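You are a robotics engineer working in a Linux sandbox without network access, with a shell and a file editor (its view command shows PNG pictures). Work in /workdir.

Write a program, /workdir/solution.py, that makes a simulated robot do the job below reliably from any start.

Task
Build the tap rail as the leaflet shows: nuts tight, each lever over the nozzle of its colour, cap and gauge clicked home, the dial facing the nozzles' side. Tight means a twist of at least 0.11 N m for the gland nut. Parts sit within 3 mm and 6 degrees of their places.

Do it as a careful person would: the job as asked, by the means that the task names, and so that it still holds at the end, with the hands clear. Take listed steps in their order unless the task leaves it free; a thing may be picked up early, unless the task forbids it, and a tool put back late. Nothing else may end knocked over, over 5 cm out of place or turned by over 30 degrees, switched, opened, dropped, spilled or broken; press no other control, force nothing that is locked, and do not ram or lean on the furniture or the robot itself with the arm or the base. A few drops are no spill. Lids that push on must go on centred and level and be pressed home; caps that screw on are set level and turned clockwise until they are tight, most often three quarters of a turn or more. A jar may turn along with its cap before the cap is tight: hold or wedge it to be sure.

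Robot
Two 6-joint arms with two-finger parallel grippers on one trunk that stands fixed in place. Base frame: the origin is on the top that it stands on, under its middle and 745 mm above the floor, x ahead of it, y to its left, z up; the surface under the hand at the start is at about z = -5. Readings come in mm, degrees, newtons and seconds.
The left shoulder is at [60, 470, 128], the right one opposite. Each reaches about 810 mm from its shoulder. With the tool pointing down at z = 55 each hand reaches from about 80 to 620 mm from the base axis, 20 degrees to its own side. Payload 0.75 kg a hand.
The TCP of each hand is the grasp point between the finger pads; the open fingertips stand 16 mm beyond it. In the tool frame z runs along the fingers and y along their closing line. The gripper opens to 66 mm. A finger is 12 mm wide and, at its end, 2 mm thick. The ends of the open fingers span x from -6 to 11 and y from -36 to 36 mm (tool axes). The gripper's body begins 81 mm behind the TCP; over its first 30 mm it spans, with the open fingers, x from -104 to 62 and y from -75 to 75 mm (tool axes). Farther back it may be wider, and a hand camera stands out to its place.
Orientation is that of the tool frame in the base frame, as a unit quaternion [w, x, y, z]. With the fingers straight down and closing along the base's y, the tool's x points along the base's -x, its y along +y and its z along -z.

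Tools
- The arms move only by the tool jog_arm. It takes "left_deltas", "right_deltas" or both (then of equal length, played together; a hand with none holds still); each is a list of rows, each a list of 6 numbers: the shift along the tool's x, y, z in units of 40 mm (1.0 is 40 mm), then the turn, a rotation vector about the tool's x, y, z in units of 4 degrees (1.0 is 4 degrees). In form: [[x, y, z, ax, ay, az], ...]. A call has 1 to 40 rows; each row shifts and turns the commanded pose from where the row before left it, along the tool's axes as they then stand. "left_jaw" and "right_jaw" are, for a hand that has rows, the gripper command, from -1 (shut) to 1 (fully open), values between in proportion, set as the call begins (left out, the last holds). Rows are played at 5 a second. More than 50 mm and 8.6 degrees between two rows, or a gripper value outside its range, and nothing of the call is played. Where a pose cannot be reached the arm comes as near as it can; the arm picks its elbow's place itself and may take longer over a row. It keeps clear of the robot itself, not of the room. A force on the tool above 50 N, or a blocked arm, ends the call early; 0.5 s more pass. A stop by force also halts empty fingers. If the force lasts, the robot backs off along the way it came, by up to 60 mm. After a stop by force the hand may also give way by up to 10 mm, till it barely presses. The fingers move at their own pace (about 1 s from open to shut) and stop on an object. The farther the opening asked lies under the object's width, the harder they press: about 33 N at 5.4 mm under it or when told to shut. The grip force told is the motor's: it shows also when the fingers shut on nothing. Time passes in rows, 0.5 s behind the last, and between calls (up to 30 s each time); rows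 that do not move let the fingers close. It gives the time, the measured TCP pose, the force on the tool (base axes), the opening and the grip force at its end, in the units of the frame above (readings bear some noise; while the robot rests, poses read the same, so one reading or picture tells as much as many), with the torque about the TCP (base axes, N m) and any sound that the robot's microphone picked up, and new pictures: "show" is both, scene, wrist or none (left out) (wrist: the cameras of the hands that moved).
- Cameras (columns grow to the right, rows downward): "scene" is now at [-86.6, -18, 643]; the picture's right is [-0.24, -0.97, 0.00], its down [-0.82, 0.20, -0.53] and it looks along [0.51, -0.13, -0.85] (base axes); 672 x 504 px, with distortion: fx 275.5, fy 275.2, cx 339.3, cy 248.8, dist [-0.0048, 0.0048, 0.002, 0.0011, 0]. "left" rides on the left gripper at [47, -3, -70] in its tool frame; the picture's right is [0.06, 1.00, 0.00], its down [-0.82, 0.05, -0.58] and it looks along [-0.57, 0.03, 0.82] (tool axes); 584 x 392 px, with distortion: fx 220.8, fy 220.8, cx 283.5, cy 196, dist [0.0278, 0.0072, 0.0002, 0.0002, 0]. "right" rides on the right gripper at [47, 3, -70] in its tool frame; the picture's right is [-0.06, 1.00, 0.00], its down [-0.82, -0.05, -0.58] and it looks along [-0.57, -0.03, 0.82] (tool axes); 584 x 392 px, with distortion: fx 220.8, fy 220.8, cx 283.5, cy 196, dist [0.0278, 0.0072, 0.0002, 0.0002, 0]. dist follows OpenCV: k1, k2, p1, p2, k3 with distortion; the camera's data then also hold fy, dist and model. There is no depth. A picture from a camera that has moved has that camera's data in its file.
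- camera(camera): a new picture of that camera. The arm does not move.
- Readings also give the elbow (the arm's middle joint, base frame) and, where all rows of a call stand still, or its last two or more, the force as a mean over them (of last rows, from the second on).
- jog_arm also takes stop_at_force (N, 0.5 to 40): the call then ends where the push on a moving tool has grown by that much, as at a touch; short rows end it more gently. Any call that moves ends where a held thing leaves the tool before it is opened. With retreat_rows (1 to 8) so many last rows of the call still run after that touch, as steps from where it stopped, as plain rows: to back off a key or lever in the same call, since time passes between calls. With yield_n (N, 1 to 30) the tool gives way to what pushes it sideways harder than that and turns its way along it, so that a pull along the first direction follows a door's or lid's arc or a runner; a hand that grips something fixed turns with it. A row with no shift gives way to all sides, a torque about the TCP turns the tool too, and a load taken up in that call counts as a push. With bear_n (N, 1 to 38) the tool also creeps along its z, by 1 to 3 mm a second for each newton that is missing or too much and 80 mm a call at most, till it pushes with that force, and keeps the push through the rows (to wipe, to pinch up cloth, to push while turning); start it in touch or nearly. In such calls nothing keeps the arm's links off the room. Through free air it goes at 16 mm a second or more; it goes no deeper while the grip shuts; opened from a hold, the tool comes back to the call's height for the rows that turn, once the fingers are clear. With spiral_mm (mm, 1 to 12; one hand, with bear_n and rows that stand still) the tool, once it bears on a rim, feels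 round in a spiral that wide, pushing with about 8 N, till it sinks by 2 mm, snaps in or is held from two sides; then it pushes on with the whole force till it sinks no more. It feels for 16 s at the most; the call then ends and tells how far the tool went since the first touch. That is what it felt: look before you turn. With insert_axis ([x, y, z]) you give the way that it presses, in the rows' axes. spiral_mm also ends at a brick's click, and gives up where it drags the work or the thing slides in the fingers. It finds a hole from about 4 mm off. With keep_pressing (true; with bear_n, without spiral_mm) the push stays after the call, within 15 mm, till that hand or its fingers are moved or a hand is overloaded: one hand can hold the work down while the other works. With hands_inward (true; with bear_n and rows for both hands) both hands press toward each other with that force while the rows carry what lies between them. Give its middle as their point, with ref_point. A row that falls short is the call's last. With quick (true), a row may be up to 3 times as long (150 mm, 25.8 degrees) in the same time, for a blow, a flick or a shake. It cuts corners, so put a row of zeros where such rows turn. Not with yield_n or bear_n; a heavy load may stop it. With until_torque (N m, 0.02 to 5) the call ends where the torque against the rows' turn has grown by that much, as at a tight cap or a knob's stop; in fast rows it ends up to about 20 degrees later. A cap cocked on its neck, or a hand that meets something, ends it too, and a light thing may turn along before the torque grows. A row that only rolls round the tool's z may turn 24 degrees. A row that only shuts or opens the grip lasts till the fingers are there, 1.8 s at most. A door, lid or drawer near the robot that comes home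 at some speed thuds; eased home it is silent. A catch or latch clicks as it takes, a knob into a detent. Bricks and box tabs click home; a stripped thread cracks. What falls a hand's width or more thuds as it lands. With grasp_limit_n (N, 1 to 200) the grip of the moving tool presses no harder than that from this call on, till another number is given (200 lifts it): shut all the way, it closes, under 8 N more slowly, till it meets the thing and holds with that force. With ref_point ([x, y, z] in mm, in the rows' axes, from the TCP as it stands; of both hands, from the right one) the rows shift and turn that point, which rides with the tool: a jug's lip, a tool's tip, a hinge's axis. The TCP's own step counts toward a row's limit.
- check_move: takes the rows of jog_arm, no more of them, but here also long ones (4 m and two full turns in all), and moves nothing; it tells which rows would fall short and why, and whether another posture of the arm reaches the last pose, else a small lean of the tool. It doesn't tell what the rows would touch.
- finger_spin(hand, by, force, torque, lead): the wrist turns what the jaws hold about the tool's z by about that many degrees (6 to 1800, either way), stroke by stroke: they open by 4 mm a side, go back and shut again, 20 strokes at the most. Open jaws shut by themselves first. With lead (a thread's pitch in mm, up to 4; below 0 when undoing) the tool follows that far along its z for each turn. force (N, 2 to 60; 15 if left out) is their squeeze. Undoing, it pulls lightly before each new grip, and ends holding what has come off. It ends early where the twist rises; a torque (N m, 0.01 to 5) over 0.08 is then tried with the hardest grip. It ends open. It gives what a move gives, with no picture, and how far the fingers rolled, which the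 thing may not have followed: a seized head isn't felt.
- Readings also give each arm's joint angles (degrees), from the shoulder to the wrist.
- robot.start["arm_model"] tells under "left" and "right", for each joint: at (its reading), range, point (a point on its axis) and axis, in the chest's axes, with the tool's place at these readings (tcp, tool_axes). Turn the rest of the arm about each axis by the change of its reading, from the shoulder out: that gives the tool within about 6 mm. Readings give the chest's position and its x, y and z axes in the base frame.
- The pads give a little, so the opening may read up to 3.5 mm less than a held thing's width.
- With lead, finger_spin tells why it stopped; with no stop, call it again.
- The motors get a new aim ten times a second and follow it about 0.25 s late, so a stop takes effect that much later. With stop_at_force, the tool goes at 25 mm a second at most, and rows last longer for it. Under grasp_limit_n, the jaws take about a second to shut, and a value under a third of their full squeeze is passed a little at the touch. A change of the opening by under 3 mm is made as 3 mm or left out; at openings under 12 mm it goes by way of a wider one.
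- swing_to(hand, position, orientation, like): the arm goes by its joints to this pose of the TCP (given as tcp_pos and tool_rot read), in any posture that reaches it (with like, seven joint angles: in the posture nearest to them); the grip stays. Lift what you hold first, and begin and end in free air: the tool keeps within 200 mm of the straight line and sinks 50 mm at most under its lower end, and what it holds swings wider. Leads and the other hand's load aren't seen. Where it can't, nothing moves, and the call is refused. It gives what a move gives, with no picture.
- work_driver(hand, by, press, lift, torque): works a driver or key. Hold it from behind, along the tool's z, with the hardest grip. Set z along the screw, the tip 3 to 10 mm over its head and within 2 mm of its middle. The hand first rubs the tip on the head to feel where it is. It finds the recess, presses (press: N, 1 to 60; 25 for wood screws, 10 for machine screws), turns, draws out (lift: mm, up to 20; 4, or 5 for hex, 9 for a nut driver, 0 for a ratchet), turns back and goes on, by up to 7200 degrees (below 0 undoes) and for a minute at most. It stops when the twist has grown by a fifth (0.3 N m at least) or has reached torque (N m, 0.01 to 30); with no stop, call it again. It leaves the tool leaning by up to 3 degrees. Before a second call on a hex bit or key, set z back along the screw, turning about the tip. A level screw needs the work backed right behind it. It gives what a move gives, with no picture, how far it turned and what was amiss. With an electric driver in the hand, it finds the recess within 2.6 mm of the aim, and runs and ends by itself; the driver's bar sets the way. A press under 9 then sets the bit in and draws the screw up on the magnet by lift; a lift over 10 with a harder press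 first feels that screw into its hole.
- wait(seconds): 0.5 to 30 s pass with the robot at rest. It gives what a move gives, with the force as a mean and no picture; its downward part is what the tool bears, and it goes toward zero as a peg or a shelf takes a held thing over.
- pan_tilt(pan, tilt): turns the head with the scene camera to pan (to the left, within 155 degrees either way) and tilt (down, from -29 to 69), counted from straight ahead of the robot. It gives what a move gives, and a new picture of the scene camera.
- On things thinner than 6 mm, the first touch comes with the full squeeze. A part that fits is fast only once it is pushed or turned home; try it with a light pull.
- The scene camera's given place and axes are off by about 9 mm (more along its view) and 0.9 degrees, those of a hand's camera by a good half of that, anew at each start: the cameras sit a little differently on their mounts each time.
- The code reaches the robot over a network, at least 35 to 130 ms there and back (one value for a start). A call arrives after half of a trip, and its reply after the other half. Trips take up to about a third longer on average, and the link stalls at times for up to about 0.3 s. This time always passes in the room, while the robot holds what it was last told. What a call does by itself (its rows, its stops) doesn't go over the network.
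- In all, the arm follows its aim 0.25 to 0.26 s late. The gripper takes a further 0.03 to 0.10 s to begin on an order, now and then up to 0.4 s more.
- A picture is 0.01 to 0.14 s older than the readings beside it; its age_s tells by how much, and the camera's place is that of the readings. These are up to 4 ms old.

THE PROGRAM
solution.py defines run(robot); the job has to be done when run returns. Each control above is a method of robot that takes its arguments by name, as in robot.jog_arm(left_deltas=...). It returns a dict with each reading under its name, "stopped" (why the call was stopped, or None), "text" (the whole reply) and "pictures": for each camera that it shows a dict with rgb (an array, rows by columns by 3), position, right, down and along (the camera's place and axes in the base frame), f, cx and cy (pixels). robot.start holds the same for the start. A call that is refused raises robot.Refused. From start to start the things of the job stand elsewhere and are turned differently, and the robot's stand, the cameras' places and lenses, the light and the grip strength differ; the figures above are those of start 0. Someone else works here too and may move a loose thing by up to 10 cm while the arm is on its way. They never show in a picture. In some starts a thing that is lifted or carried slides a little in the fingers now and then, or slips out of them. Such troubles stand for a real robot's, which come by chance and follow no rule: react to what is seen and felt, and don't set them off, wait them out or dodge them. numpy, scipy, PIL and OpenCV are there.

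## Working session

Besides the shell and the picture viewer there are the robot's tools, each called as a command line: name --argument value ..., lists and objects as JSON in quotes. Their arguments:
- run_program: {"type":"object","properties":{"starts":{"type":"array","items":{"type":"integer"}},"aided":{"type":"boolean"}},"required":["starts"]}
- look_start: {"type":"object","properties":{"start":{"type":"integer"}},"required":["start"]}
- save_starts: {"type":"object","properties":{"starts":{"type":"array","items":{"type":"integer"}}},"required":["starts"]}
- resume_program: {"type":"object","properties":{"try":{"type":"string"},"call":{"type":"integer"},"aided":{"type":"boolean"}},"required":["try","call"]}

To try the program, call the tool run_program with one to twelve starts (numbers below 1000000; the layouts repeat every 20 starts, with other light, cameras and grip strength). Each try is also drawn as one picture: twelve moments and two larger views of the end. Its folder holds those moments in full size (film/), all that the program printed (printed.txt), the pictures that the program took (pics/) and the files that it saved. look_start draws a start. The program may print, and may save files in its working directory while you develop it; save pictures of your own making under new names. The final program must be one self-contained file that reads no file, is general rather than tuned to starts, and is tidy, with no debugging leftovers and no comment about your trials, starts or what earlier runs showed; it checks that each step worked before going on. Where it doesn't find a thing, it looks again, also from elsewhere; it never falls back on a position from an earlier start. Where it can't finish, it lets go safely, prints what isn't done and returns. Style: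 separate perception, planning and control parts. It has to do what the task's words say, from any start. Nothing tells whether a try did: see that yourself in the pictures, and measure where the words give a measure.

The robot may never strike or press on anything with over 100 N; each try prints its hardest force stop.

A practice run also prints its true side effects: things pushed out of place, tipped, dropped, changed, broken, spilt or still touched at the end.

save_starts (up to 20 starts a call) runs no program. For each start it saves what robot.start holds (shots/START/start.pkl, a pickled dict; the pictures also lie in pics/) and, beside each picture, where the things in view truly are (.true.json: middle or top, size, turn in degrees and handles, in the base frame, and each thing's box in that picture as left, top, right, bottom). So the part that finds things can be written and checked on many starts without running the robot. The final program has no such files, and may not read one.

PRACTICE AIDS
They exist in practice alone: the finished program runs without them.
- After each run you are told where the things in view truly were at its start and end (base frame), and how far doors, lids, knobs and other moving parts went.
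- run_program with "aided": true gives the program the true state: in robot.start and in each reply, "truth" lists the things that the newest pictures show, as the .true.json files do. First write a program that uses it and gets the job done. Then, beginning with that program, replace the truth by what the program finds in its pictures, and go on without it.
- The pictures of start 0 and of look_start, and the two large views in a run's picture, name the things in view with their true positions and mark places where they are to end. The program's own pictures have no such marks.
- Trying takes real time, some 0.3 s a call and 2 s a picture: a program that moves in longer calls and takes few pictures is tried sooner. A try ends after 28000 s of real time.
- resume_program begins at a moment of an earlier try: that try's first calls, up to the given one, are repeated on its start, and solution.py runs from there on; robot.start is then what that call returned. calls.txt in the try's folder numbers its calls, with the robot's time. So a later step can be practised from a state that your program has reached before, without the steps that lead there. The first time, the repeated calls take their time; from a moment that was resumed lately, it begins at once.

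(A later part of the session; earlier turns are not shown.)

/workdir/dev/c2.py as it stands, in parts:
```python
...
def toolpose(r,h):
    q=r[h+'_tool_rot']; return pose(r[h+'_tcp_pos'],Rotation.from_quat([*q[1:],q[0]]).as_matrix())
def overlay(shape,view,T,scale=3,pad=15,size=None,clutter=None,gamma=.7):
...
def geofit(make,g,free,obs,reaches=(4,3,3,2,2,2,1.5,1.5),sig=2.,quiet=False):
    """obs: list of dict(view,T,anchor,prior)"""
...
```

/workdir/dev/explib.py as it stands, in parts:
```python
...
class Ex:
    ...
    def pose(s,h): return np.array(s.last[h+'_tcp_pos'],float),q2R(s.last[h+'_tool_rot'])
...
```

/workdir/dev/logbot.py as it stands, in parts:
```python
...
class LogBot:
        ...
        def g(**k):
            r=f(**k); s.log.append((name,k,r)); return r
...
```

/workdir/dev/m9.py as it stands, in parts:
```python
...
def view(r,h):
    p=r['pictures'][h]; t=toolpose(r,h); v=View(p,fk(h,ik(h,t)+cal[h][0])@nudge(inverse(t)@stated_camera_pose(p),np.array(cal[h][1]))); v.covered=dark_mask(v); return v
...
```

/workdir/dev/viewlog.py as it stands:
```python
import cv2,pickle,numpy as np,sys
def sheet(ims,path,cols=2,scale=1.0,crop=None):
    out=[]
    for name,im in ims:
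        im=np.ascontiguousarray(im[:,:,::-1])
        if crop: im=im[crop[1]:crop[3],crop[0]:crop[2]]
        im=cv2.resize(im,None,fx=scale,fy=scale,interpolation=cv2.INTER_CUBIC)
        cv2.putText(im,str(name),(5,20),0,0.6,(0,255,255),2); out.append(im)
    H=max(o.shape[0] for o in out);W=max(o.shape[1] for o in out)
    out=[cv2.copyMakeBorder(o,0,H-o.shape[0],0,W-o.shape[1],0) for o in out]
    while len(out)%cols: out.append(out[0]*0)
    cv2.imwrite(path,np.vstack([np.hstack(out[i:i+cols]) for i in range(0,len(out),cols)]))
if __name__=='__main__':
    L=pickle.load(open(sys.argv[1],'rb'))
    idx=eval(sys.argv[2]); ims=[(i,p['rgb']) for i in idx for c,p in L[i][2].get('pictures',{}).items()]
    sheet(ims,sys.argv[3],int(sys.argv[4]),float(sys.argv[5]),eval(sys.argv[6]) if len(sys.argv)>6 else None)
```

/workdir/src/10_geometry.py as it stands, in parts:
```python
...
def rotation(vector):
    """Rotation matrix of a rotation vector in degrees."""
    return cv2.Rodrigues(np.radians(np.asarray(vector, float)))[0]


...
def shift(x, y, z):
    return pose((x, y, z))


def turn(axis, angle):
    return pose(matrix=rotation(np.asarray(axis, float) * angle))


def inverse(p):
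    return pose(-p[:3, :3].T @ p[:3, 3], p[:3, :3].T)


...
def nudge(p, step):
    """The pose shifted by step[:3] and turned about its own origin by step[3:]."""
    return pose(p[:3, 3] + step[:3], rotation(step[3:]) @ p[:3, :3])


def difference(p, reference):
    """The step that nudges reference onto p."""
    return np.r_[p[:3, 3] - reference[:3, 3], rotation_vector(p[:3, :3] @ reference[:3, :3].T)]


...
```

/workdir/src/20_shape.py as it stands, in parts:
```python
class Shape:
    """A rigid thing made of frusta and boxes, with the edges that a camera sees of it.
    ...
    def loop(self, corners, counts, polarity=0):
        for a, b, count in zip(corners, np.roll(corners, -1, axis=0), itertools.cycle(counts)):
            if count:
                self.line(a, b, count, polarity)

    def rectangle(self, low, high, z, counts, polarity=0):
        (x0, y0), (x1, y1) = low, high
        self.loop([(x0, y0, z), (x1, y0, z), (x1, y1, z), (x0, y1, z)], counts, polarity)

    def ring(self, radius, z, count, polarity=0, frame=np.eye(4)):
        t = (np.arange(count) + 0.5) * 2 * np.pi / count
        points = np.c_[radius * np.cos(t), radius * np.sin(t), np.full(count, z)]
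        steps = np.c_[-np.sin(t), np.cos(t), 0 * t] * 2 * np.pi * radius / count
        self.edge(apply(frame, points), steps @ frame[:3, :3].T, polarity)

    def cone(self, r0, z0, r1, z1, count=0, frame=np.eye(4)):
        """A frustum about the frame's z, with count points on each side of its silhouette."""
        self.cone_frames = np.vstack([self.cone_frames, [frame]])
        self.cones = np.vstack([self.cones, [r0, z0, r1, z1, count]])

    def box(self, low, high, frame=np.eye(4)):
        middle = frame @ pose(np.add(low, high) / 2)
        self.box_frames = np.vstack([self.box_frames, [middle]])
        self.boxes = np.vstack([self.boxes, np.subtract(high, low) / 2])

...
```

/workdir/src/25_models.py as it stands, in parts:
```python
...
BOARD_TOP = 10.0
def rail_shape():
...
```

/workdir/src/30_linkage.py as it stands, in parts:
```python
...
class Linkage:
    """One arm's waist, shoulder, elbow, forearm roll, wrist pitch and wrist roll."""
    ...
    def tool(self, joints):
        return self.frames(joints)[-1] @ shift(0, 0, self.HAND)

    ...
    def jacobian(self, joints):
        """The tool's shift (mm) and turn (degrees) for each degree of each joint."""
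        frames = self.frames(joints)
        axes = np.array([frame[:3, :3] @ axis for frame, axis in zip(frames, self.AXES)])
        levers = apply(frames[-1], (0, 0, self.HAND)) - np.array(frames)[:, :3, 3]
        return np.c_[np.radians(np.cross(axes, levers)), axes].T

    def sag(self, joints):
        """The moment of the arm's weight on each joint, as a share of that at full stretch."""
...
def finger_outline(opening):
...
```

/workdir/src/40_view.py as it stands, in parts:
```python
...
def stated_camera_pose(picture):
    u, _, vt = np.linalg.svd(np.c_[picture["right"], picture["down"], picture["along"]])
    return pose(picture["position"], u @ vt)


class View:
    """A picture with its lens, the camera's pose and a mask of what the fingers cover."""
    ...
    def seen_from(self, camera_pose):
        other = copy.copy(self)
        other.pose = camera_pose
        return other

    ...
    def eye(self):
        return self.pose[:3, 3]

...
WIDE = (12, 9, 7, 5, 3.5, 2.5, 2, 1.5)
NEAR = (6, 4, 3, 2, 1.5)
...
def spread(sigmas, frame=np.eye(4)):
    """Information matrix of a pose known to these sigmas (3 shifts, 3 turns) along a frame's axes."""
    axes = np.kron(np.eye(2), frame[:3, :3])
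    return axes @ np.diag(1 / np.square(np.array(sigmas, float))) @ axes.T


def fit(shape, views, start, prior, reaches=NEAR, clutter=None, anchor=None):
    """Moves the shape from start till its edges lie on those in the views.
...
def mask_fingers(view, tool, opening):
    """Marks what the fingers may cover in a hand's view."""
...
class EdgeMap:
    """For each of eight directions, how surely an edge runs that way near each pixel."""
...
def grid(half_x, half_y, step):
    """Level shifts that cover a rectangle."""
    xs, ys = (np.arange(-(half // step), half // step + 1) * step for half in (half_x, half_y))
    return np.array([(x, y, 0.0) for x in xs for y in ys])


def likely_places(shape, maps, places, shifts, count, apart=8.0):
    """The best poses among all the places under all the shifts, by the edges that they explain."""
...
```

```bash
cd /workdir/dev && cat > t.py <<'E'
from c2 import *
N=pickle.load(open('../runs/007_start0/notes.pkl','rb'));L=pickle.load(open('../runs/007_start0/log.pkl','rb'))
last=None
for i,h,tag,aim,q,F in N:
    K=Linkage(h); r=L[i][2]; s=K.sign; qr=np.array(r[h+'_joint angles'])[[0,1,3,4,5,6]]*[s,1,1,s,1,s]
    P=toolpose(r,h); R=rotation(Z*60)
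    print(i,f'{tag:5}',qr,(aim-qr).round(1),(P[:3,3]@R-[98,-290,150]).round(1),(difference(K.tool(aim),P)[:3]@R).round(1) )
E
python t.py | sed 's/  */ /g'
```

```text
3 go [59.7 24.2 72.5 -0.1 84.6 59.4] [-0. -0.3 -1. 0.1 -0. 0.3] [-4.5 0.2 -7.4] [ 4.5 -0. 7.4]
4 zero [59.7 24.2 72.5 -0.1 84.6 59.4] [-0. -0.3 -1. 0.1 -0. 0.3] [-4.6 0.2 -7.4] [4.6 0. 7.4]
5 zero [59.7 24.2 72.5 -0.1 84.6 59.4] [-0. -0.3 -1. 0.1 -0. 0.3] [-4.5 0.2 -7.4] [ 4.5 -0. 7.4]
6 zero [59.7 24.2 72.5 -0.1 84.6 59.4] [-0. -0.3 -1. 0.1 -0. 0.3] [-4.5 0.2 -7.4] [ 4.5 -0. 7.4]
7 zero [59.7 24.2 72.5 -0.1 84.6 59.4] [-0. -0.3 -1. 0.1 -0. 0.3] [-4.5 0.2 -7.4] [ 4.5 -0. 7.4]
8 tan [59.7 24.3 72.4 -0.1 84.6 59.4] [-0. -0.4 -0.9 0.1 -0. 0.3] [-4.1 0.2 -7.5] [4.2 0.3 7.5]
9 tan [59.7 24.4 72.3 -0.1 84.6 59.4] [ 0. -0.5 -0.8 0.1 -0. 0.3] [-3.4 0.3 -7.8] [3.4 0.5 7.8]
10 tan [59.7 24.4 72.3 -0.1 84.6 59.4] [ 0.1 -0.5 -0.8 0.1 -0. 0.4] [-3.4 0.3 -7.8] [3.4 0.8 7.8]
11 tan [59.7 24.4 72.3 -0.1 84.6 59.5] [ 0.1 -0.5 -0.8 0.1 -0. 0.3] [-3.4 0.3 -8. ] [3.4 1.1 8. ]
12 tan [59.7 24.4 72.2 -0.1 84.6 59.5] [ 0.1 -0.5 -0.7 0.1 -0. 0.3] [-2.8 0.3 -7.4] [2.8 1.4 7.4]
13 tan [59.8 24.4 72.2 -0.1 84.6 59.6] [ 0.1 -0.5 -0.7 0.1 -0. 0.3] [-3.2 0.8 -7.4] [3.3 1.1 7.4]
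14 tan [59.8 24.4 72.2 -0.1 84.6 59.6] [ 0.1 -0.5 -0.7 0.1 -0. 0.3] [-3.2 0.8 -7.4] [3.3 1.4 7.4]
15 tan [59.8 24.4 72.2 -0.1 84.6 59.7] [ 0.1 -0.5 -0.7 0.1 -0. 0.2] [-3.2 1.1 -7.5] [3.2 1.5 7.5]
16 tan [59.9 24.5 72.1 -0.1 84.6 59.7] [ 0.1 -0.6 -0.6 0.1 -0. 0.3] [-2.8 1.9 -7.7] [2.9 1. 7.7]
17 tan [60. 24.5 72.1 -0.1 84.6 59.8] [ 0. -0.6 -0.6 0.1 -0. 0.2] [-2.9 2.4 -7.7] [2.9 0.8 7.7]
18 tan [60. 24.5 72.1 -0.1 84.6 59.8] [ 0.1 -0.6 -0.6 0.1 -0. 0.3] [-2.6 2.9 -7.8] [2.6 0.5 7.8]
19 tan [60.1 24.5 72.1 -0.1 84.6 59.9] [-0. -0.6 -0.6 0.1 -0. 0.2] [-2.5 3.4 -7.8] [2.6 0.3 7.8]
20 tan [60.1 24.5 72.1 -0.1 84.6 59.9] [ 0. -0.6 -0.6 0.1 -0. 0.2] [-2.5 3.4 -7.8] [2.6 0.6 7.8]
21 tan [60.2 24.5 72.1 -0.1 84.6 60. ] [-0. -0.6 -0.6 0.1 -0. 0.2] [-2.6 4. -7.6] [2.7 0.4 7.6]
22 tan [60.2 24.5 72.1 -0.1 84.6 60. ] [-0. -0.6 -0.6 0.1 -0. 0.2] [-2.6 4. -7.6] [2.7 0.7 7.6]
23 tan [60.2 24.5 72.1 -0.1 84.6 60. ] [ 0. -0.6 -0.6 0.1 -0. 0.2] [-2.6 4.6 -7.6] [2.7 0.4 7.6]
24 tan [60.3 24.5 72.1 -0.1 84.6 60.1] [-0. -0.6 -0.6 0.1 -0. 0.2] [-2.7 5.2 -7.9] [2.8 0.1 7.9]
25 tan [60.3 24.5 72.1 -0.1 84.6 60.1] [ 0. -0.6 -0.6 0.1 -0. 0.2] [-2.7 5.2 -7.9] [2.8 0.4 7.9]
26 tan [60.4 24.5 72.1 -0.1 84.6 60.2] [-0.1 -0.6 -0.6 0.1 -0. 0.1] [-2.7 5.8 -7.9] [2.8 0.1 7.9]
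27 tan [60.4 24.5 72.1 -0.1 84.6 60.2] [-0. -0.6 -0.6 0.1 0. 0.2] [-2.7 5.8 -7.9] [2.8 0.4 7.9]
28 tan [60.5 24.5 72.1 -0.1 84.6 60.3] [-0.1 -0.6 -0.6 0.1 0. 0.1] [-2.5 6.6 -8. ] [ 2.6 -0.1 8. ]
29 tan [60.5 24.5 72.1 -0.1 84.6 60.3] [-0. -0.6 -0.6 0.1 0. 0.2] [-2.5 6.8 -8.1] [ 2.6 -0. 8.1]
30 down [60.5 24.5 72.1 -0.1 84.6 60.3] [-0. -0.6 -0.5 0.1 -0.1 0.2] [-2.4 6.9 -8.1] [ 2.5 -0.1 7.5]
31 down [60.6 24.5 72.1 -0.1 84.5 60.3] [-0.1 -0.6 -0.4 0.1 -0.1 0.2] [-2.1 7.3 -7.9] [ 2.2 -0.5 6.7]
32 down [60.6 24.5 72.1 -0.1 84.4 60.3] [-0.1 -0.5 -0.3 0.1 -0.1 0.2] [-1.8 7.3 -7.9] [ 1.9 -0.5 6.1]
33 down [60.6 24.5 72.1 -0.1 84.4 60.4] [-0.1 -0.5 -0.2 0.1 -0.2 0.1] [-1.8 7.7 -7.9] [ 1.9 -0.9 5.5]
34 down [60.6 24.5 72.1 -0.1 84.1 60.4] [-0.1 -0.5 -0.1 0.1 -0. 0.1] [-0.7 7.6 -8.2] [ 0.8 -0.8 5.2]
35 down [60.6 24.5 72.3 -0.1 83.9 60.4] [-0.1 -0.5 -0.2 0.1 0.1 0.1] [-0.8 7.7 -9. ] [ 0.9 -0.9 5.4]
36 down [60.6 24.5 72.3 -0.1 83.7 60.4] [-0.1 -0.5 -0.2 0.1 0.1 0.1] [-0.6 7.7 -9.3] [ 0.7 -0.9 5.1]
37 down [60.6 24.5 72.4 -0.1 83.7 60.4] [-0.1 -0.5 -0.2 0.1 0. 0.1] [-0.5 7.6 -9.6] [ 0.5 -0.9 4.8]
38 down [60.6 24.6 72.4 -0.1 83.6 60.4] [-0.1 -0.6 -0.1 0.1 0. 0.1] [-0.1 7.7 -9.9] [ 0.2 -0.9 4.5]
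39 down [60.6 24.6 72.4 -0.1 83.6 60.4] [-0.1 -0.6 0. 0.1 -0.1 0.1] [-0.1 7.7 -9.9] [ 0.2 -0.9 3.9]
40 down [60.6 24.6 72.4 -0.1 83.6 60.4] [-0.1 -0.5 0.1 0.1 -0.2 0.1] [-0.1 7.7 -9.9] [ 0.2 -0.9 3.3]
41 down [60.6 24.6 72.4 -0.1 83.5 60.4] [-0.1 -0.5 0.2 0.1 -0.2 0.1] [ 0.1 7.7 -10.1] [-0. -0.9 2.9]
42 down [60.6 24.6 72.8 -0.1 83.2 60.4] [-0.1 -0.5 -0.1 0.1 0. 0.1] [ -0.7 7.7 -12.2] [ 0.8 -0.9 4.4]
43 down [60.6 24.6 72.8 -0.1 83.2 60.4] [-0.1 -0.5 -0. 0.1 -0.1 0.1] [ -0.7 7.7 -12.3] [ 0.8 -0.9 3.9]
44 down [60.6 24.6 72.9 -0.1 83.1 60.4] [-0.1 -0.5 -0. 0.1 -0.1 0.1] [ -0.5 7.7 -12.7] [ 0.6 -0.9 3.7]
45 down [60.6 24.6 72.9 -0.1 83. 60.4] [-0.1 -0.5 0.1 0.1 -0.1 0.1] [ -0.4 7.8 -12.7] [ 0.5 -1. 3.1]
46 down [60.6 24.6 73. -0.1 82.9 60.4] [-0.1 -0.4 0.1 0.1 -0.1 0.1] [ -0.5 7.7 -13.5] [ 0.6 -0.9 3.3]
47 down [60.6 24.6 73.2 -0.1 82.7 60.4] [-0.1 -0.4 -0. 0.1 -0. 0.1] [ -0.4 7.8 -14.2] [ 0.5 -1. 3.4]
48 down [60.6 24.6 73.2 -0.1 82.7 60.4] [-0.1 -0.4 0. 0.1 -0.1 0.1] [ -0.4 7.8 -14.2] [ 0.5 -1. 2.8]
49 down [60.6 24.6 73.4 -0.1 82.5 60.4] [-0.1 -0.4 -0.1 0.1 -0. 0.1] [ -0.5 7.9 -15. ] [ 0.5 -1.1 3. ]
50 down [60.6 24.6 73.4 -0.1 82.5 60.4] [-0.1 -0.4 0. 0.1 -0.1 0.1] [ -0.5 7.9 -15. ] [ 0.5 -1.1 2.4]
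51 down [60.6 24.6 73.4 -0.1 82.4 60.4] [-0.1 -0.4 0.1 0.1 -0.1 0.1] [ -0.1 7.8 -15.9] [ 0.2 -1.1 2.7]
52 rad [60.6 24.9 73.4 -0.1 82.4 60.4] [-0.1 -0.6 -0. 0.1 -0.1 0.1] [ -0.1 7.8 -18. ] [ 0.6 -1.1 4.8]
53 rad [60.6 24.9 73.4 -0.1 82.4 60.4] [-0.1 -0.5 -0.2 0.1 -0. 0.1] [ -0.1 7.8 -18. ] [ 1. -1.1 4.8]
54 rad [60.6 24.9 73.4 -0.1 82.4 60.4] [-0.1 -0.4 -0.3 0.1 0. 0.1] [ -0.1 7.8 -18. ] [ 1.4 -1.1 4.8]
55 rad [60.6 24.9 73.4 -0.1 82.4 60.4] [-0.1 -0.3 -0.4 0.1 0.1 0.1] [ -0.1 7.8 -18. ] [ 1.8 -1.1 4.8]
56 rad [60.6 25.1 73.4 -0.1 82.4 60.4] [-0.2 -0.4 -0.6 0.1 0.1 0. ] [ 0.1 7.7 -19.8] [ 2. -0.9 6.6]
57 rad [60.6 25.1 73.4 -0.1 82.4 60.4] [-0.2 -0.4 -0.7 0.1 0.2 0. ] [ 0. 7.8 -19.8] [ 2.4 -1. 6.6]
58 rad [60.6 25.3 73.3 -0.1 82.4 60.4] [-0.2 -0.5 -0.7 0.1 0.2 0. ] [ 0.3 7.9 -21. ] [ 2.5 -1.1 7.8]
59 rad [60.6 25.4 73.2 -0.1 82.4 60.4] [-0.2 -0.5 -0.8 0.1 0.3 0. ] [ 0.9 7.7 -20.9] [ 2.4 -1. 7.7]
60 rad [60.6 25.4 73.2 -0.1 82.4 60.4] [-0.2 -0.4 -0.9 0.1 0.3 0. ] [ 0.9 7.7 -20.9] [ 2.8 -1. 7.7]
61 rad [60.6 25.4 73.1 -0.1 82.4 60.4] [-0.2 -0.3 -0.9 0.1 0.4 0. ] [ 0.9 7.7 -20.9] [ 3.2 -1. 7.7]
62 rad [60.6 25.5 73. -0.1 82.4 60.4] [-0.2 -0.3 -1. 0.1 0.4 0. ] [ 1.2 7.7 -20.9] [ 3.2 -0.9 7.7]
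63 rad [60.6 25.6 73. -0.1 82.4 60.4] [-0.2 -0.3 -1.1 0.1 0.5 0. ] [ 1.3 7.8 -21.9] [ 3.5 -1. 8.7]
64 rad [60.6 25.6 72.9 -0.1 82.4 60.4] [-0.2 -0.3 -1.2 0.1 0.5 0. ] [ 1.7 7.7 -22. ] [ 3.6 -1. 8.8]
65 rad [60.6 25.7 72.6 -0.1 82.6 60.4] [-0.2 -0.3 -1. 0.1 0.4 0. ] [ 2.3 7.7 -21.1] [ 3.4 -1. 7.9]
66 rad [60.6 25.8 72.5 -0.1 82.6 60.4] [-0.2 -0.3 -1. 0.1 0.4 0. ] [ 2.5 7.7 -21.3] [ 3.6 -1. 8.1]
67 rad [60.6 25.9 72.3 -0.1 82.9 60.4] [-0.2 -0.3 -1. 0.1 0.2 0. ] [ 3. 7.9 -20.3] [ 3.5 -1.1 7.1]
68 rad [60.6 26. 72.1 -0.1 82.9 60.4] [-0.2 -0.3 -0.9 0.1 0.2 0. ] [ 3.4 7.9 -20.6] [ 3.5 -1.2 7.4]
69 rad [60.6 26.1 72. -0.1 82.9 60.4] [-0.2 -0.3 -1. 0.1 0.3 0. ] [ 3.9 7.9 -20.9] [ 3.4 -1.1 7.7]
70 rad [60.6 26.2 71.9 -0.1 82.9 60.4] [-0.2 -0.3 -1. 0.1 0.3 0. ] [ 4.5 7.9 -21.3] [ 3.2 -1.2 8.1]
71 rad [60.6 26.2 71.9 -0.1 82.9 60.4] [-0.2 -0.3 -1.1 0.1 0.4 0. ] [ 4.5 7.9 -21.3] [ 3.6 -1.2 8.1]
72 rad [60.6 26.2 71.9 -0.1 82.9 60.4] [-0.2 -0.2 -1.3 0.1 0.4 0. ] [ 4.2 7.9 -21.3] [ 4.2 -1.2 8.1]
73 rad [60.6 26.4 71.6 -0.1 83.1 60.4] [-0.2 -0.3 -1.1 0.1 0.3 0. ] [ 5.3 7.7 -20.6] [ 3.6 -1. 7.4]
74 zero [60.6 26.4 71.6 -0.1 83.1 60.4] [-0.2 -0.3 -1.1 0.1 0.3 0. ] [ 5.3 7.7 -20.6] [ 3.6 -1. 7.4]
75 zero [60.6 26.4 71.6 -0.1 83.1 60.4] [-0.2 -0.3 -1.1 0.1 0.3 0. ] [ 5.3 7.7 -20.6] [ 3.6 -1. 7.4]
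76 zero [60.6 26.4 71.6 -0.1 83.1 60.4] [-0.2 -0.3 -1.1 0.1 0.3 0. ] [ 5.3 7.7 -20.6] [ 3.6 -1. 7.4]
77 zero [60.6 26.4 71.6 -0.1 83.1 60.4] [-0.2 -0.3 -1.1 0.1 0.3 0. ] [ 5.3 7.7 -20.6] [ 3.6 -1. 7.4]
78 wrist [60.6 26.4 71.6 -0.1 83.1 60.4] [-0.2 -0.3 -1.1 0.2 0.4 0. ] [ 5.1 7.7 -20.6] [ 3.5 -0.6 7.4]
79 wrist [60.6 26.5 71.3 0.1 83.3 60.4] [-0.2 -0.4 -0.8 0.1 0.3 0. ] [ 5.5 8.2 -21. ] [ 2.7 -0.8 7.8]
80 wrist [60.6 26.5 71.3 0.1 83.3 60.4] [-0.2 -0.4 -0.8 0.2 0.4 0. ] [ 5.3 8.2 -20.9] [ 2.5 -0.4 7.7]
81 wrist [60.6 26.5 71.3 0.2 83.5 60.4] [-0.2 -0.4 -0.8 0.2 0.3 0. ] [ 4.7 8.9 -20.9] [ 2.8 -0.8 7.7]
82 wrist [60.6 26.5 71.3 0.4 83.5 60.4] [-0.2 -0.4 -0.8 0.1 0.4 0. ] [ 4.7 9.5 -20.9] [ 2.4 -1. 7.7]
83 wrist [60.6 26.5 71.3 0.4 83.5 60.4] [-0.2 -0.4 -0.8 0.2 0.5 0. ] [ 4.6 9.4 -20.9] [ 2.1 -0.6 7.7]
84 wrist [60.6 26.6 71. 0.4 84.2 60.4] [-0.2 -0.5 -0.5 0.3 -0.1 0. ] [ 3.6 9.4 -20.1] [ 2.8 -0.3 6.9]
85 wrist [60.6 26.6 71. 0.4 84.3 60.4] [-0.2 -0.5 -0.5 0.4 -0.1 0. ] [ 3.4 9.5 -20.1] [ 2.7 -0. 6.9]
86 wrist [60.6 26.6 70.9 1. 84.6 60.3] [-0.2 -0.5 -0.4 -0.1 -0.3 0.1] [ 2.4 11.4 -19.4] [ 3.3 -1.5 6.2]
87 wrist [60.6 26.6 70.9 1. 84.6 60.3] [-0.2 -0.5 -0.4 -0. -0.2 0.1] [ 2.4 11.4 -19.4] [ 3. -1.2 6.3]
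88 wrist [60.6 26.6 70.9 1. 84.6 60.3] [-0.2 -0.5 -0.4 0.1 -0.1 0.1] [ 2.4 11.4 -19.4] [ 2.6 -0.8 6.3]
89 wrist [60.6 26.6 70.9 1. 84.6 60.3] [-0.2 -0.5 -0.4 0.2 0. 0.1] [ 2.5 11.4 -19.4] [ 2.2 -0.5 6.3]
90 wrist [60.6 26.6 70.9 1.1 84.6 60.5] [-0.2 -0.5 -0.4 0.2 0.1 -0.1] [ 2.4 11.9 -19.4] [ 1.9 -0.6 6.3]
91 wrist [60.6 26.6 70.9 1.1 84.6 60.6] [-0.2 -0.5 -0.4 0.3 0.2 -0.2] [ 2.4 11.9 -19.4] [ 1.5 -0.3 6.3]
92 down3 [60.6 26.6 71.1 1.2 84.6 60.6] [-0.2 -0.4 -0.2 0.2 -0.3 -0.2] [ 2. 12.3 -20.7] [ 2. -0.7 4.6]
93 down3 [60.6 26.7 71.2 1.2 84. 60.6] [-0.2 -0.4 0.2 0.2 -0.3 -0.2] [ 3.7 12.6 -21.5] [ 0.2 -1. 2.4]
94 down3 [60.6 26.7 71.9 1.2 83.3 60.6] [-0.2 -0.3 -0.1 0.2 -0.1 -0.2] [ 2.9 12.5 -25.2] [ 1.1 -0.9 3.1]
95 down3 [60.6 26.7 72.5 1.2 82.8 60.6] [-0.2 -0.2 -0.3 0.2 -0.1 -0.2] [ 2. 12.3 -28.4] [ 1.9 -0.8 3.3]
96 down3 [60.6 26.8 73. 1.3 82.1 60.6] [-0.2 -0.2 -0.3 0.1 0.1 -0.2] [ 2.2 12.3 -31.4] [ 1.8 -0.7 3.3]
97 down3 [60.6 26.9 73.3 1.3 81.7 60.6] [-0.2 -0.2 -0.2 0.1 -0. -0.2] [ 2.3 12.2 -34. ] [ 1.7 -0.7 2.9]
98 down3 [60.7 26.9 73.8 1.3 81.2 60.6] [-0.3 -0.1 -0.3 0.1 -0. -0.3] [ 2.1 13.2 -36.6] [ 1.8 -1.6 2.5]
99 down3 [60.7 26.9 74.3 1.3 80.6 60.6] [-0.3 -0. -0.4 0.1 0.1 -0.3] [ 1.5 13.4 -39.8] [ 2.4 -1.8 2.7]
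```

```bash
cd /workdir && cat >> src/25_models.py <<'E'


PLUG_HOLDERS = [(x, 76.0, 17.4, 10.4, 26.0) for x in (-65.4, 0, 65.4)]
GAUGE_HOLDERS = [(0, 60.6, 14.0, 6.9, 25.0)]


def board_shape(holders):
    """A parts board with its wooden border and its holder rings."""
    s = Shape()
    s.box((-100, -110, 0), (100, 110, BOARD_TOP))
    s.rectangle((-100, -110), (100, 110), BOARD_TOP, [24])
    s.rectangle((-93.8, -103.8), (93.8, 103.8), BOARD_TOP, [24])
    for x, y, outer, inner, top in holders:
        s.cone(outer, BOARD_TOP, outer, top, 0, shift(x, y, 0))
        s.ring(outer, top, 18, 0, shift(x, y, 0))
        s.ring(inner, top, 12, 1, shift(x, y, 0))
    return s


def leaflet_shape(g=dict(y0=-96.5,y1=0,z=265,w=210)):
    """The leaflet: a card that leans back on its stand."""
    s = Shape()
    s.loop([(-g['w'], g['y0'], 1), (g['w'], g['y0'], 1), (g['w'], g['y1'], g['z']), (-g['w'], g['y1'], g['z'])], [30, 20], -1)
    s.box((-1,-1,-3),(1,1,-2))
    return s
E
cat > src/45_survey.py <<'E'


def carry(lever):
    """Maps a shift and turn at one point to those at the point that lies lever away."""
    result = np.eye(6)
    result[:3, 3:] = np.radians(np.cross(np.eye(3), lever)).T
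    return result


class Calibration:
    """How an arm's true joints and its camera's true mount differ from the stated ones."""

    DOUBT = np.r_[[2.0] * 6, 0.6, 0.6, 0.3, 7.0, 5.0, 7.0, 0.6, 0.6, 0.6]
    YIELDING = [1, 2, 4]

    def __init__(self, linkage, stated_mount):
        self.linkage, self.stated_mount = linkage, stated_mount
        self.values = np.zeros(len(self.DOUBT))

    @property
    def mount(self):
        return nudge(self.stated_mount, self.values[9:])

    def joint_errors(self, joints):
        """Each joint's error for each unit of the first nine values: its offset and its sag."""
        return np.c_[np.eye(6), np.diag(self.linkage.sag(joints))[:, self.YIELDING]]

    def true(self, read):
        return read + self.joint_errors(read) @ self.values[:9]

    def read(self, true):
        guess = true - self.values[:6]
        return guess + true - self.true(guess)

    def camera(self, read):
        return self.linkage.tool(self.true(read)) @ self.mount


class Landmark:
    """Something that stands level on the table, with how far its pose is in doubt."""

    def __init__(self, shape, place, doubt):
        self.shape, self.pose, self.guess, self.doubt = shape, place, place, np.array(doubt, float)


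Sighting = collections.namedtuple("Sighting", "calibration joints landmark seen weight")


class Survey:
    """Finds the arms' calibrations and the landmarks' poses that best explain all sightings."""

    def __init__(self, calibrations):
        self.calibrations, self.landmarks, self.sightings = list(calibrations), [], []
        self.covariance = np.diag(np.concatenate([c.DOUBT for c in self.calibrations]) ** 2)

    def add(self, calibration, joints, landmark, view, found):
        """Takes in the fit of a landmark, or of the hand's own fingers if landmark is None."""
        floor = [0.3, 0.2, 0.7, 0.3, 0.3, 0.3] if landmark is None else [0.15] * 3 + [0.08] * 3
        covariance = np.linalg.inv(found.information + 1e-6 * np.eye(6)) + np.diag(floor) ** 2
        axes = np.kron(np.eye(2), view.pose[:3, :3])
        weight = axes.T @ np.linalg.inv(covariance) @ axes
        if landmark is not None and landmark not in self.landmarks:
            self.landmarks.append(landmark)
        self.sightings.append(Sighting(calibration, joints, landmark, inverse(view.pose) @ found.pose, weight))
        for _ in range(4):
            self._improve()

    def _columns(self, item):
        if isinstance(item, Calibration):
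            return 15 * self.calibrations.index(item) + np.arange(15)
        first = 15 * len(self.calibrations) + 1 + 3 * self.landmarks.index(item)
        return np.array([first, first + 1, 15 * len(self.calibrations), first + 2])

    def _linearise(self, sighting, size):
        """A sighting's error, its derivatives by all unknowns, and its weight."""
        calibration, slope = sighting.calibration, np.zeros((6, size))
        columns, tool, target = self._columns(calibration), np.eye(4), np.eye(4)
        if sighting.landmark is not None:
            joints = calibration.true(sighting.joints)
            tool, target = calibration.linkage.tool(joints), sighting.landmark.pose
            slope[:, columns[:9]] = (carry(target[:3, 3] - tool[:3, 3]) @ calibration.linkage.jacobian(joints)
                                     @ calibration.joint_errors(sighting.joints))
            slope[:, self._columns(sighting.landmark)] = -np.eye(6)[:, [0, 1, 2, 5]]
        camera = tool @ calibration.mount
        slope[:, columns[9:]] = carry(target[:3, 3] - camera[:3, 3]) @ np.kron(np.eye(2), tool[:3, :3])
        axes = np.kron(np.eye(2), camera[:3, :3])
        return difference(camera @ sighting.seen, target), slope, axes @ sighting.weight @ axes.T

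    def _improve(self):
        size = 15 * len(self.calibrations) + 1 + 3 * len(self.landmarks)
        normal, pull = np.eye(size) * 1e-6, np.zeros(size)
        priors = [(c, c.values, c.DOUBT) for c in self.calibrations]
        priors += [(m, difference(m.pose, m.guess)[[0, 1, 2, 5]], m.doubt) for m in self.landmarks]
        for item, off, doubt in priors:
            columns = self._columns(item)
            normal[columns, columns] += doubt ** -2
            pull[columns] += off / doubt ** 2
        for sighting in self.sightings:
            error, slope, weight = self._linearise(sighting, size)
            weight = weight / math.sqrt(1 + error @ weight @ error / 12)
            normal += slope.T @ weight @ slope
            pull += slope.T @ weight @ error
        self.covariance = np.linalg.inv(normal)
        step = -self.covariance @ pull
        for calibration in self.calibrations:
            calibration.values = calibration.values + step[self._columns(calibration)]
        for landmark in self.landmarks:
            x, y, z, yaw = step[self._columns(landmark)]
            landmark.pose = nudge(landmark.pose, np.array([x, y, z, 0, 0, yaw]))
            landmark.pose[2, 3] = self.landmarks[0].pose[2, 3]
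E
cat > dev/m11.py <<'E'
from c2 import *
RAIL=rail_shape()
def truthpose(t): return pose(t['centre'][:2]+[t['foot_top_z'][0]],rotation(Z*t['yaw']))
def wview(r,h,cal):
    q=cal.linkage.joints(toolpose(r,h)); v=View(r['pictures'][h],cal.camera(q)); mask_fingers(v,cal.linkage.tool(cal.true(q)),r[h+'_gripper_width']); return q,v
def calibrate(st,nviews=22,verbose=False):
    L=pickle.load(open(f'../runs/005_start{st}/log.pkl','rb')); r0=L[0][2]
    cals={h:Calibration(Linkage(h),inverse(toolpose(r0,h))@stated_camera_pose(r0['pictures'][h])) for h in('right','left')}
    S=Survey(cals.values()); W=truthpose([x for x in r0['truth'] if x['name']=='tap rail'][0]); rail=Landmark(RAIL,W,[.3,.3,.3,.3]); obs=[]
    for h,c in cals.items():
        for i,(nm,k,r) in enumerate(L):
            if h in r.get('pictures',{}) and (i==0 or (nm=='jog_arm' and 40<r[h+'_gripper_width']<60)):
                v=View(r['pictures'][h],c.mount); sh=finger_outline(r[h+'_gripper_width'])
                f=max((fit(sh,[v],shift(*s),spread([7,7,7,.6,.6,.6]),(24,18,14)+WIDE) for s in [(0,0,0),(8,0,0),(-8,0,0)]),key=lambda f:f.support)
                S.add(c,None,None,v,f)
                if verbose: print('finger',h,f.support,c.values[9:])
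        n=0
        for i,(nm,k,r) in enumerate(L[:63]):
            if nm!='jog_arm' or h not in r.get('pictures',{}) or r[h+'_gripper_width']<60 or n>=nviews: continue
            t=time.time(); q,v=wview(r,h,c); wide=n<3
            starts=likely_places(RAIL,[EdgeMap(v,3)],[rail.pose@turn(Z,a) for a in(-4,0,4)],grid(36,36,3),3) if wide else [rail.pose]
            f=max((fit(RAIL,[v],s,spread([10,10,10,3,3,3]),WIDE if wide else NEAR) for s in starts),key=lambda f:f.support)
            if verbose: print(i,h,round(f.support,2),round(f.length),difference(f.pose,rail.pose),round(time.time()-t,2))
            if f.support>.5: S.add(c,q,rail,v,f); obs.append((h,q,v,i)); n+=1
    return L,cals,S,rail,obs
if __name__=='__main__':
    allobs=[];out={}
    for st in(0,6,9):
        L,cals,S,rail,obs=calibrate(st,verbose=st==6); out[st]=cals
        for h,c in cals.items(): print(st,h,c.values, np.std([S._linearise(s,len(S.covariance))[0] for s in S.sightings if s.calibration is c and s.landmark],0))
        print(difference(rail.pose,rail.guess))
    pickle.dump({st:{h:(c.values,c.stated_mount) for h,c in cals.items()} for st,cals in out.items()},open('cal2.pkl','wb'))
E
cd dev; python m11.py
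```

```text
0 right [ 0.62  0.2  -0.55 -1.61  0.5  -1.9  -0.04 -0.   -0.19 -4.63  3.54 -3.84 -1.17 -0.12  0.42] [0.23 0.23 0.38 0.23 0.19 0.07]
0 left [ 0.49 -0.53 -0.94 -1.34  0.02  0.54  0.12  1.21 -0.09 -4.08 -2.22  3.51 -0.    0.4   0.75] [0.42 0.34 1.07 0.3  0.35 0.13]
[-0.19 -0.74  0.3   0.    0.    0.52]
finger right 0.9979146995291949 [-11.97  -2.93  11.63  -0.18  -0.49   0.05]
finger right 0.9616869201996706 [-12.28  -2.93  11.89  -0.18  -0.31   0.07]
10 right 0.76 1551 [-8.15  3.63 -4.38  1.18  1.82 -1.66] 0.18
11 right 0.57 1788 [ 3.06 -0.25 -1.73  0.15 -0.55  0.01] 0.16
12 right 0.74 2223 [-1.06  1.48  1.14  0.59  0.11  0.48] 0.16
13 right 0.72 2274 [-0.92 -0.62 -0.16  0.05  0.13  0.36] 0.02
14 right 0.68 1503 [-0.68 -0.97  1.15 -0.07  0.41 -0.1 ] 0.02
15 right 0.76 1463 [-0.99  0.55 -0.47  0.32  0.02  0.33] 0.02
16 right 0.73 1498 [-0.1   0.24  0.68  0.5  -0.14  0.24] 0.02
17 right 0.74 2049 [ 0.05  0.32 -0.   -0.31 -0.26 -0.27] 0.02
18 right 0.76 1927 [-0.7  -0.17  0.06 -0.21 -0.11 -0.05] 0.02
19 right 0.8 2225 [ 0.21  1.24  0.63  0.21 -0.04  0.06] 0.02
20 right 0.77 1517 [-1.06  0.37 -1.45  0.6   0.01 -0.08] 0.02
21 right 0.8 2041 [-0.22 -0.42 -1.28  0.04 -0.49  0.13] 0.02
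22 right 0.76 1837 [ 0.51  1.09 -0.01  0.06 -0.14 -0.06] 0.02
23 right 0.69 1710 [ 0.17 -0.02 -0.56  0.24 -0.4  -0.05] 0.02
24 right 0.73 1463 [ 0.21  0.29 -0.74  0.43 -0.11  0.03] 0.02
25 right 0.74 1948 [ 0.13 -0.23  0.29 -0.06 -0.26  0.05] 0.02
26 right 0.75 1607 [ 0.49 -0.55 -0.18 -0.09 -0.26 -0.07] 0.02
27 right 0.7 1529 [ 0.54  0.29 -0.03 -0.34 -0.11 -0.08] 0.02
28 right 0.71 2266 [ 0.37  0.14  0.63  0.03 -0.15  0.09] 0.02
29 right 0.74 2314 [ 0.42 -0.16  0.41  0.01 -0.1  -0.17] 0.02
30 right 0.76 1622 [-0.28  0.9   0.03  0.08  0.05  0.04] 0.02
31 right 0.75 2059 [ 0.33 -0.2   0.33 -0.09 -0.01 -0.07] 0.02
finger left 0.9419216284676315 [ 3.7  -2.1  -0.51  0.25  0.01 -0.52]
finger left 0.9598717162255509 [ 3.24 -2.2  -0.32  0.25  0.22 -0.64]
40 left 0.8 1668 [ 0.17 -2.46  0.81 -0.08 -0.53  0.68] 0.18
41 left 0.81 2078 [-0.54  0.34  0.08 -0.26  0.4   0.03] 0.17
42 left 0.73 1986 [ 0.29 -1.2   0.77 -0.1  -0.05 -0.04] 0.18
43 left 0.77 1907 [ 0.08  0.35  0.15 -0.15  0.14  0.06] 0.02
44 left 0.69 2118 [ 0.08  0.08 -0.14 -0.26 -0.    0.01] 0.02
45 left 0.79 1609 [ 0.37 -0.39 -0.08  0.1   0.03  0.01] 0.02
46 left 0.66 1775 [-0.37  0.34  0.45  0.    0.6   0.3 ] 0.02
47 left 0.78 1713 [ 0.24 -0.25 -0.07 -0.16  0.11  0.08] 0.02
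48 left 0.75 1813 [ 0.57 -0.54 -0.09 -0.24 -0.12  0.03] 0.02
49 left 0.75 1728 [-0.33 -0.42  0.09 -0.25  0.27 -0.04] 0.02
50 left 0.75 1397 [ 0.1  -0.07 -0.29  0.1   0.28  0.05] 0.02
51 left 0.68 1818 [-0.56 -0.64  0.24 -0.17  0.25  0.04] 0.02
52 left 0.7 1833 [-0.2   0.31  0.05 -0.05  0.31  0.02] 0.03
53 left 0.77 1832 [ 0.6  -0.13 -0.04 -0.14 -0.26  0.06] 0.02
54 left 0.82 1828 [ 0.12  0.52  0.25  0.   -0.11 -0.  ] 0.02
55 left 0.81 1860 [ 0.04  0.23  0.22 -0.13  0.13 -0.06] 0.02
56 left 0.79 1803 [ 0.54 -0.07  0.48  0.34 -0.44  0.14] 0.02
57 left 0.77 2261 [ 0.31 -0.48 -0.13 -0.11 -0.21  0.07] 0.02
58 left 0.79 1895 [ 0.41  0.01 -0.18 -0.01 -0.33  0.24] 0.02
59 left 0.78 1756 [-0.24  0.21 -0.06  0.17  0.1  -0.13] 0.02
60 left 0.78 1951 [-0.22 -0.19  0.22 -0.11  0.25  0.01] 0.02
61 left 0.86 1976 [-0.01  0.19  0.51  0.21 -0.02  0.06] 0.02
6 right [  0.67   0.64  -1.22  -2.47   1.51  -0.19  -0.54   0.49   0.36 -12.54  -3.19  12.16  -0.44  -0.16   0.05] [0.56 0.4  0.68 0.25 0.2  0.12]
6 left [ 0.38  0.11  0.64 -0.53  0.49  0.85 -0.1  -0.49  0.11  3.55 -2.28 -0.12  0.21 -0.01 -0.64] [0.25 0.24 0.24 0.19 0.21 0.09]
[-1.13 -0.03 -0.18  0.    0.   -0.16]
9 right [ 1.27  0.16  0.77 -1.92 -1.96 -1.45 -0.04 -0.56 -0.27 -2.78  3.54  3.89  0.2  -0.14  0.31] [0.31 0.28 0.52 0.21 0.25 0.12]
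9 left [-0.94  0.46  0.21  3.05 -0.02 -0.94 -0.29 -0.48  0.18 -2.69 -1.38 -3.63 -0.09 -0.21 -0.24] [0.19 0.29 0.32 0.24 0.14 0.07]
[0.71 1.26 0.1  0.   0.   0.23]
```

```bash
cd /workdir/dev && cat > m12.py <<'E'
from m11 import *
def rail(g):
    G=type('G',(),g); s=Shape()
    s.box((-G.pl,-G.pw,0),(G.pl,G.pw,G.pz)); s.rectangle((-G.pl,-G.pw),(G.pl,G.pw),G.pz,[24,8])
    s.box((-G.bl,-G.bw,G.pz),(G.bl,G.bw,G.bz)); s.rectangle((-G.bl,-G.bw),(G.bl,G.bw),G.bz,[48,8])
    for x in (-G.px,0,G.px):
        boss,nozzle=shift(x,0,0),shift(x,0,G.nz)@turn(X,90)
        s.cone(G.r1,G.bz,G.r1,G.z1,3,boss); s.cone(G.r2,G.z1,G.r2,54,2,boss)
        for r,z in (G.r1,G.bz),(G.r1,G.z1),(G.r2t,54),(G.r3,54): s.ring(r,z,24,0,boss)
        s.cone(G.nr,G.bw,G.nr,G.ny,2,nozzle); s.ring(G.nr,G.ny,14,0,nozzle); s.cone(G.nr2,G.ny,G.nr2,39.2,5,nozzle)
    s.cone(G.ir,G.bw,G.ir,39.2,6,shift(G.ix,0,G.iz)@turn(X,-90))
    sp,so=shift(-G.sx,0,0),shift(G.gx,0,0)
    s.cone(G.fr,G.bz,G.fr,G.fz,1,sp); s.cone(G.sr,G.fz,G.sr,G.sz,3,sp); s.ring(G.fr,G.fz,20,0,sp); s.ring(G.sh,G.sz,10,1,sp)
    s.cone(G.gr,G.bz,G.gr,G.gz,4,so); s.ring(G.gr,G.bz,20,0,so); s.ring(G.gr,G.gz,20,0,so); s.ring(G.gh,G.gz2,16,1,so)
    return s
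g=dict(pl=145,pw=38.2,pz=7.7,bl=137.2,bw=15.3,bz=28.8,px=66,r1=15,z1=44.9,r2=12.8,r2t=12.8,r3=10.5,nz=19.2,nr=8.4,ny=20.8,nr2=4.6,ix=-104,iz=19.2,ir=4.6,sx=120,fr=10,fz=33.2,sr=5.9,sz=45.3,sh=2.8,gx=120,gr=11,gz=44.7,gz2=44.7,gh=6.7)
obs=[]
for st in(0,6,9):
    L,cals,S,rl,ob=calibrate(st)
    for h,q,v,i in ob[::3]: obs.append(dict(view=v.seen_from(cals[h].camera(q)),T=rl.pose,anchor=rl.pose,prior=spread([2,2,2,1,1,1])))
g=geofit(rail,g,[k for k in g if k not in('sx',)],obs,reaches=(3,3,2,2,2,1.5,1.5))
sheet([(k,overlay(rail(g),o['view'],o['T'],2.4)) for k,o in enumerate(obs[1::6])],'../v/a.png',2)
E
python m12.py
```

```text
pl=145.41(0.1) pw=38.30(0.0) pz=7.16(0.1) bl=137.33(0.1) bw=14.87(0.0) bz=28.14(0.0) px=65.95(0.0) r1=14.95(0.0) z1=46.22(0.0) r2=12.51(0.0) r2t=12.66(0.0) r3=10.75(0.0) nz=19.52(0.1) nr=8.13(0.0) ny=21.02(0.0) nr2=4.50(0.0) ix=-101.86(0.1) iz=20.34(0.1) ir=2.59(0.0) fr=10.01(0.0) fz=32.94(0.1) sr=5.96(0.1) sz=44.98(0.1) sh=3.22(0.0) gx=120.21(0.1) gr=10.99(0.0) gz=44.59(0.1) gz2=44.49(0.1) gh=6.92(0.1) support [0.73 0.8  0.85 0.85 0.57 0.74 0.8  0.81 0.71 0.81 0.71 0.79 0.76 0.64 0.77 0.8  0.82 0.73 0.83 0.79 0.83 0.75 0.81 0.77 0.83 0.76 0.71 0.82 0.81 0.79 0.77 0.66 0.83 0.82 0.66 0.77 0.79 0.7  0.86
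 0.79 0.87 0.85 0.84 0.82 0.83]
```

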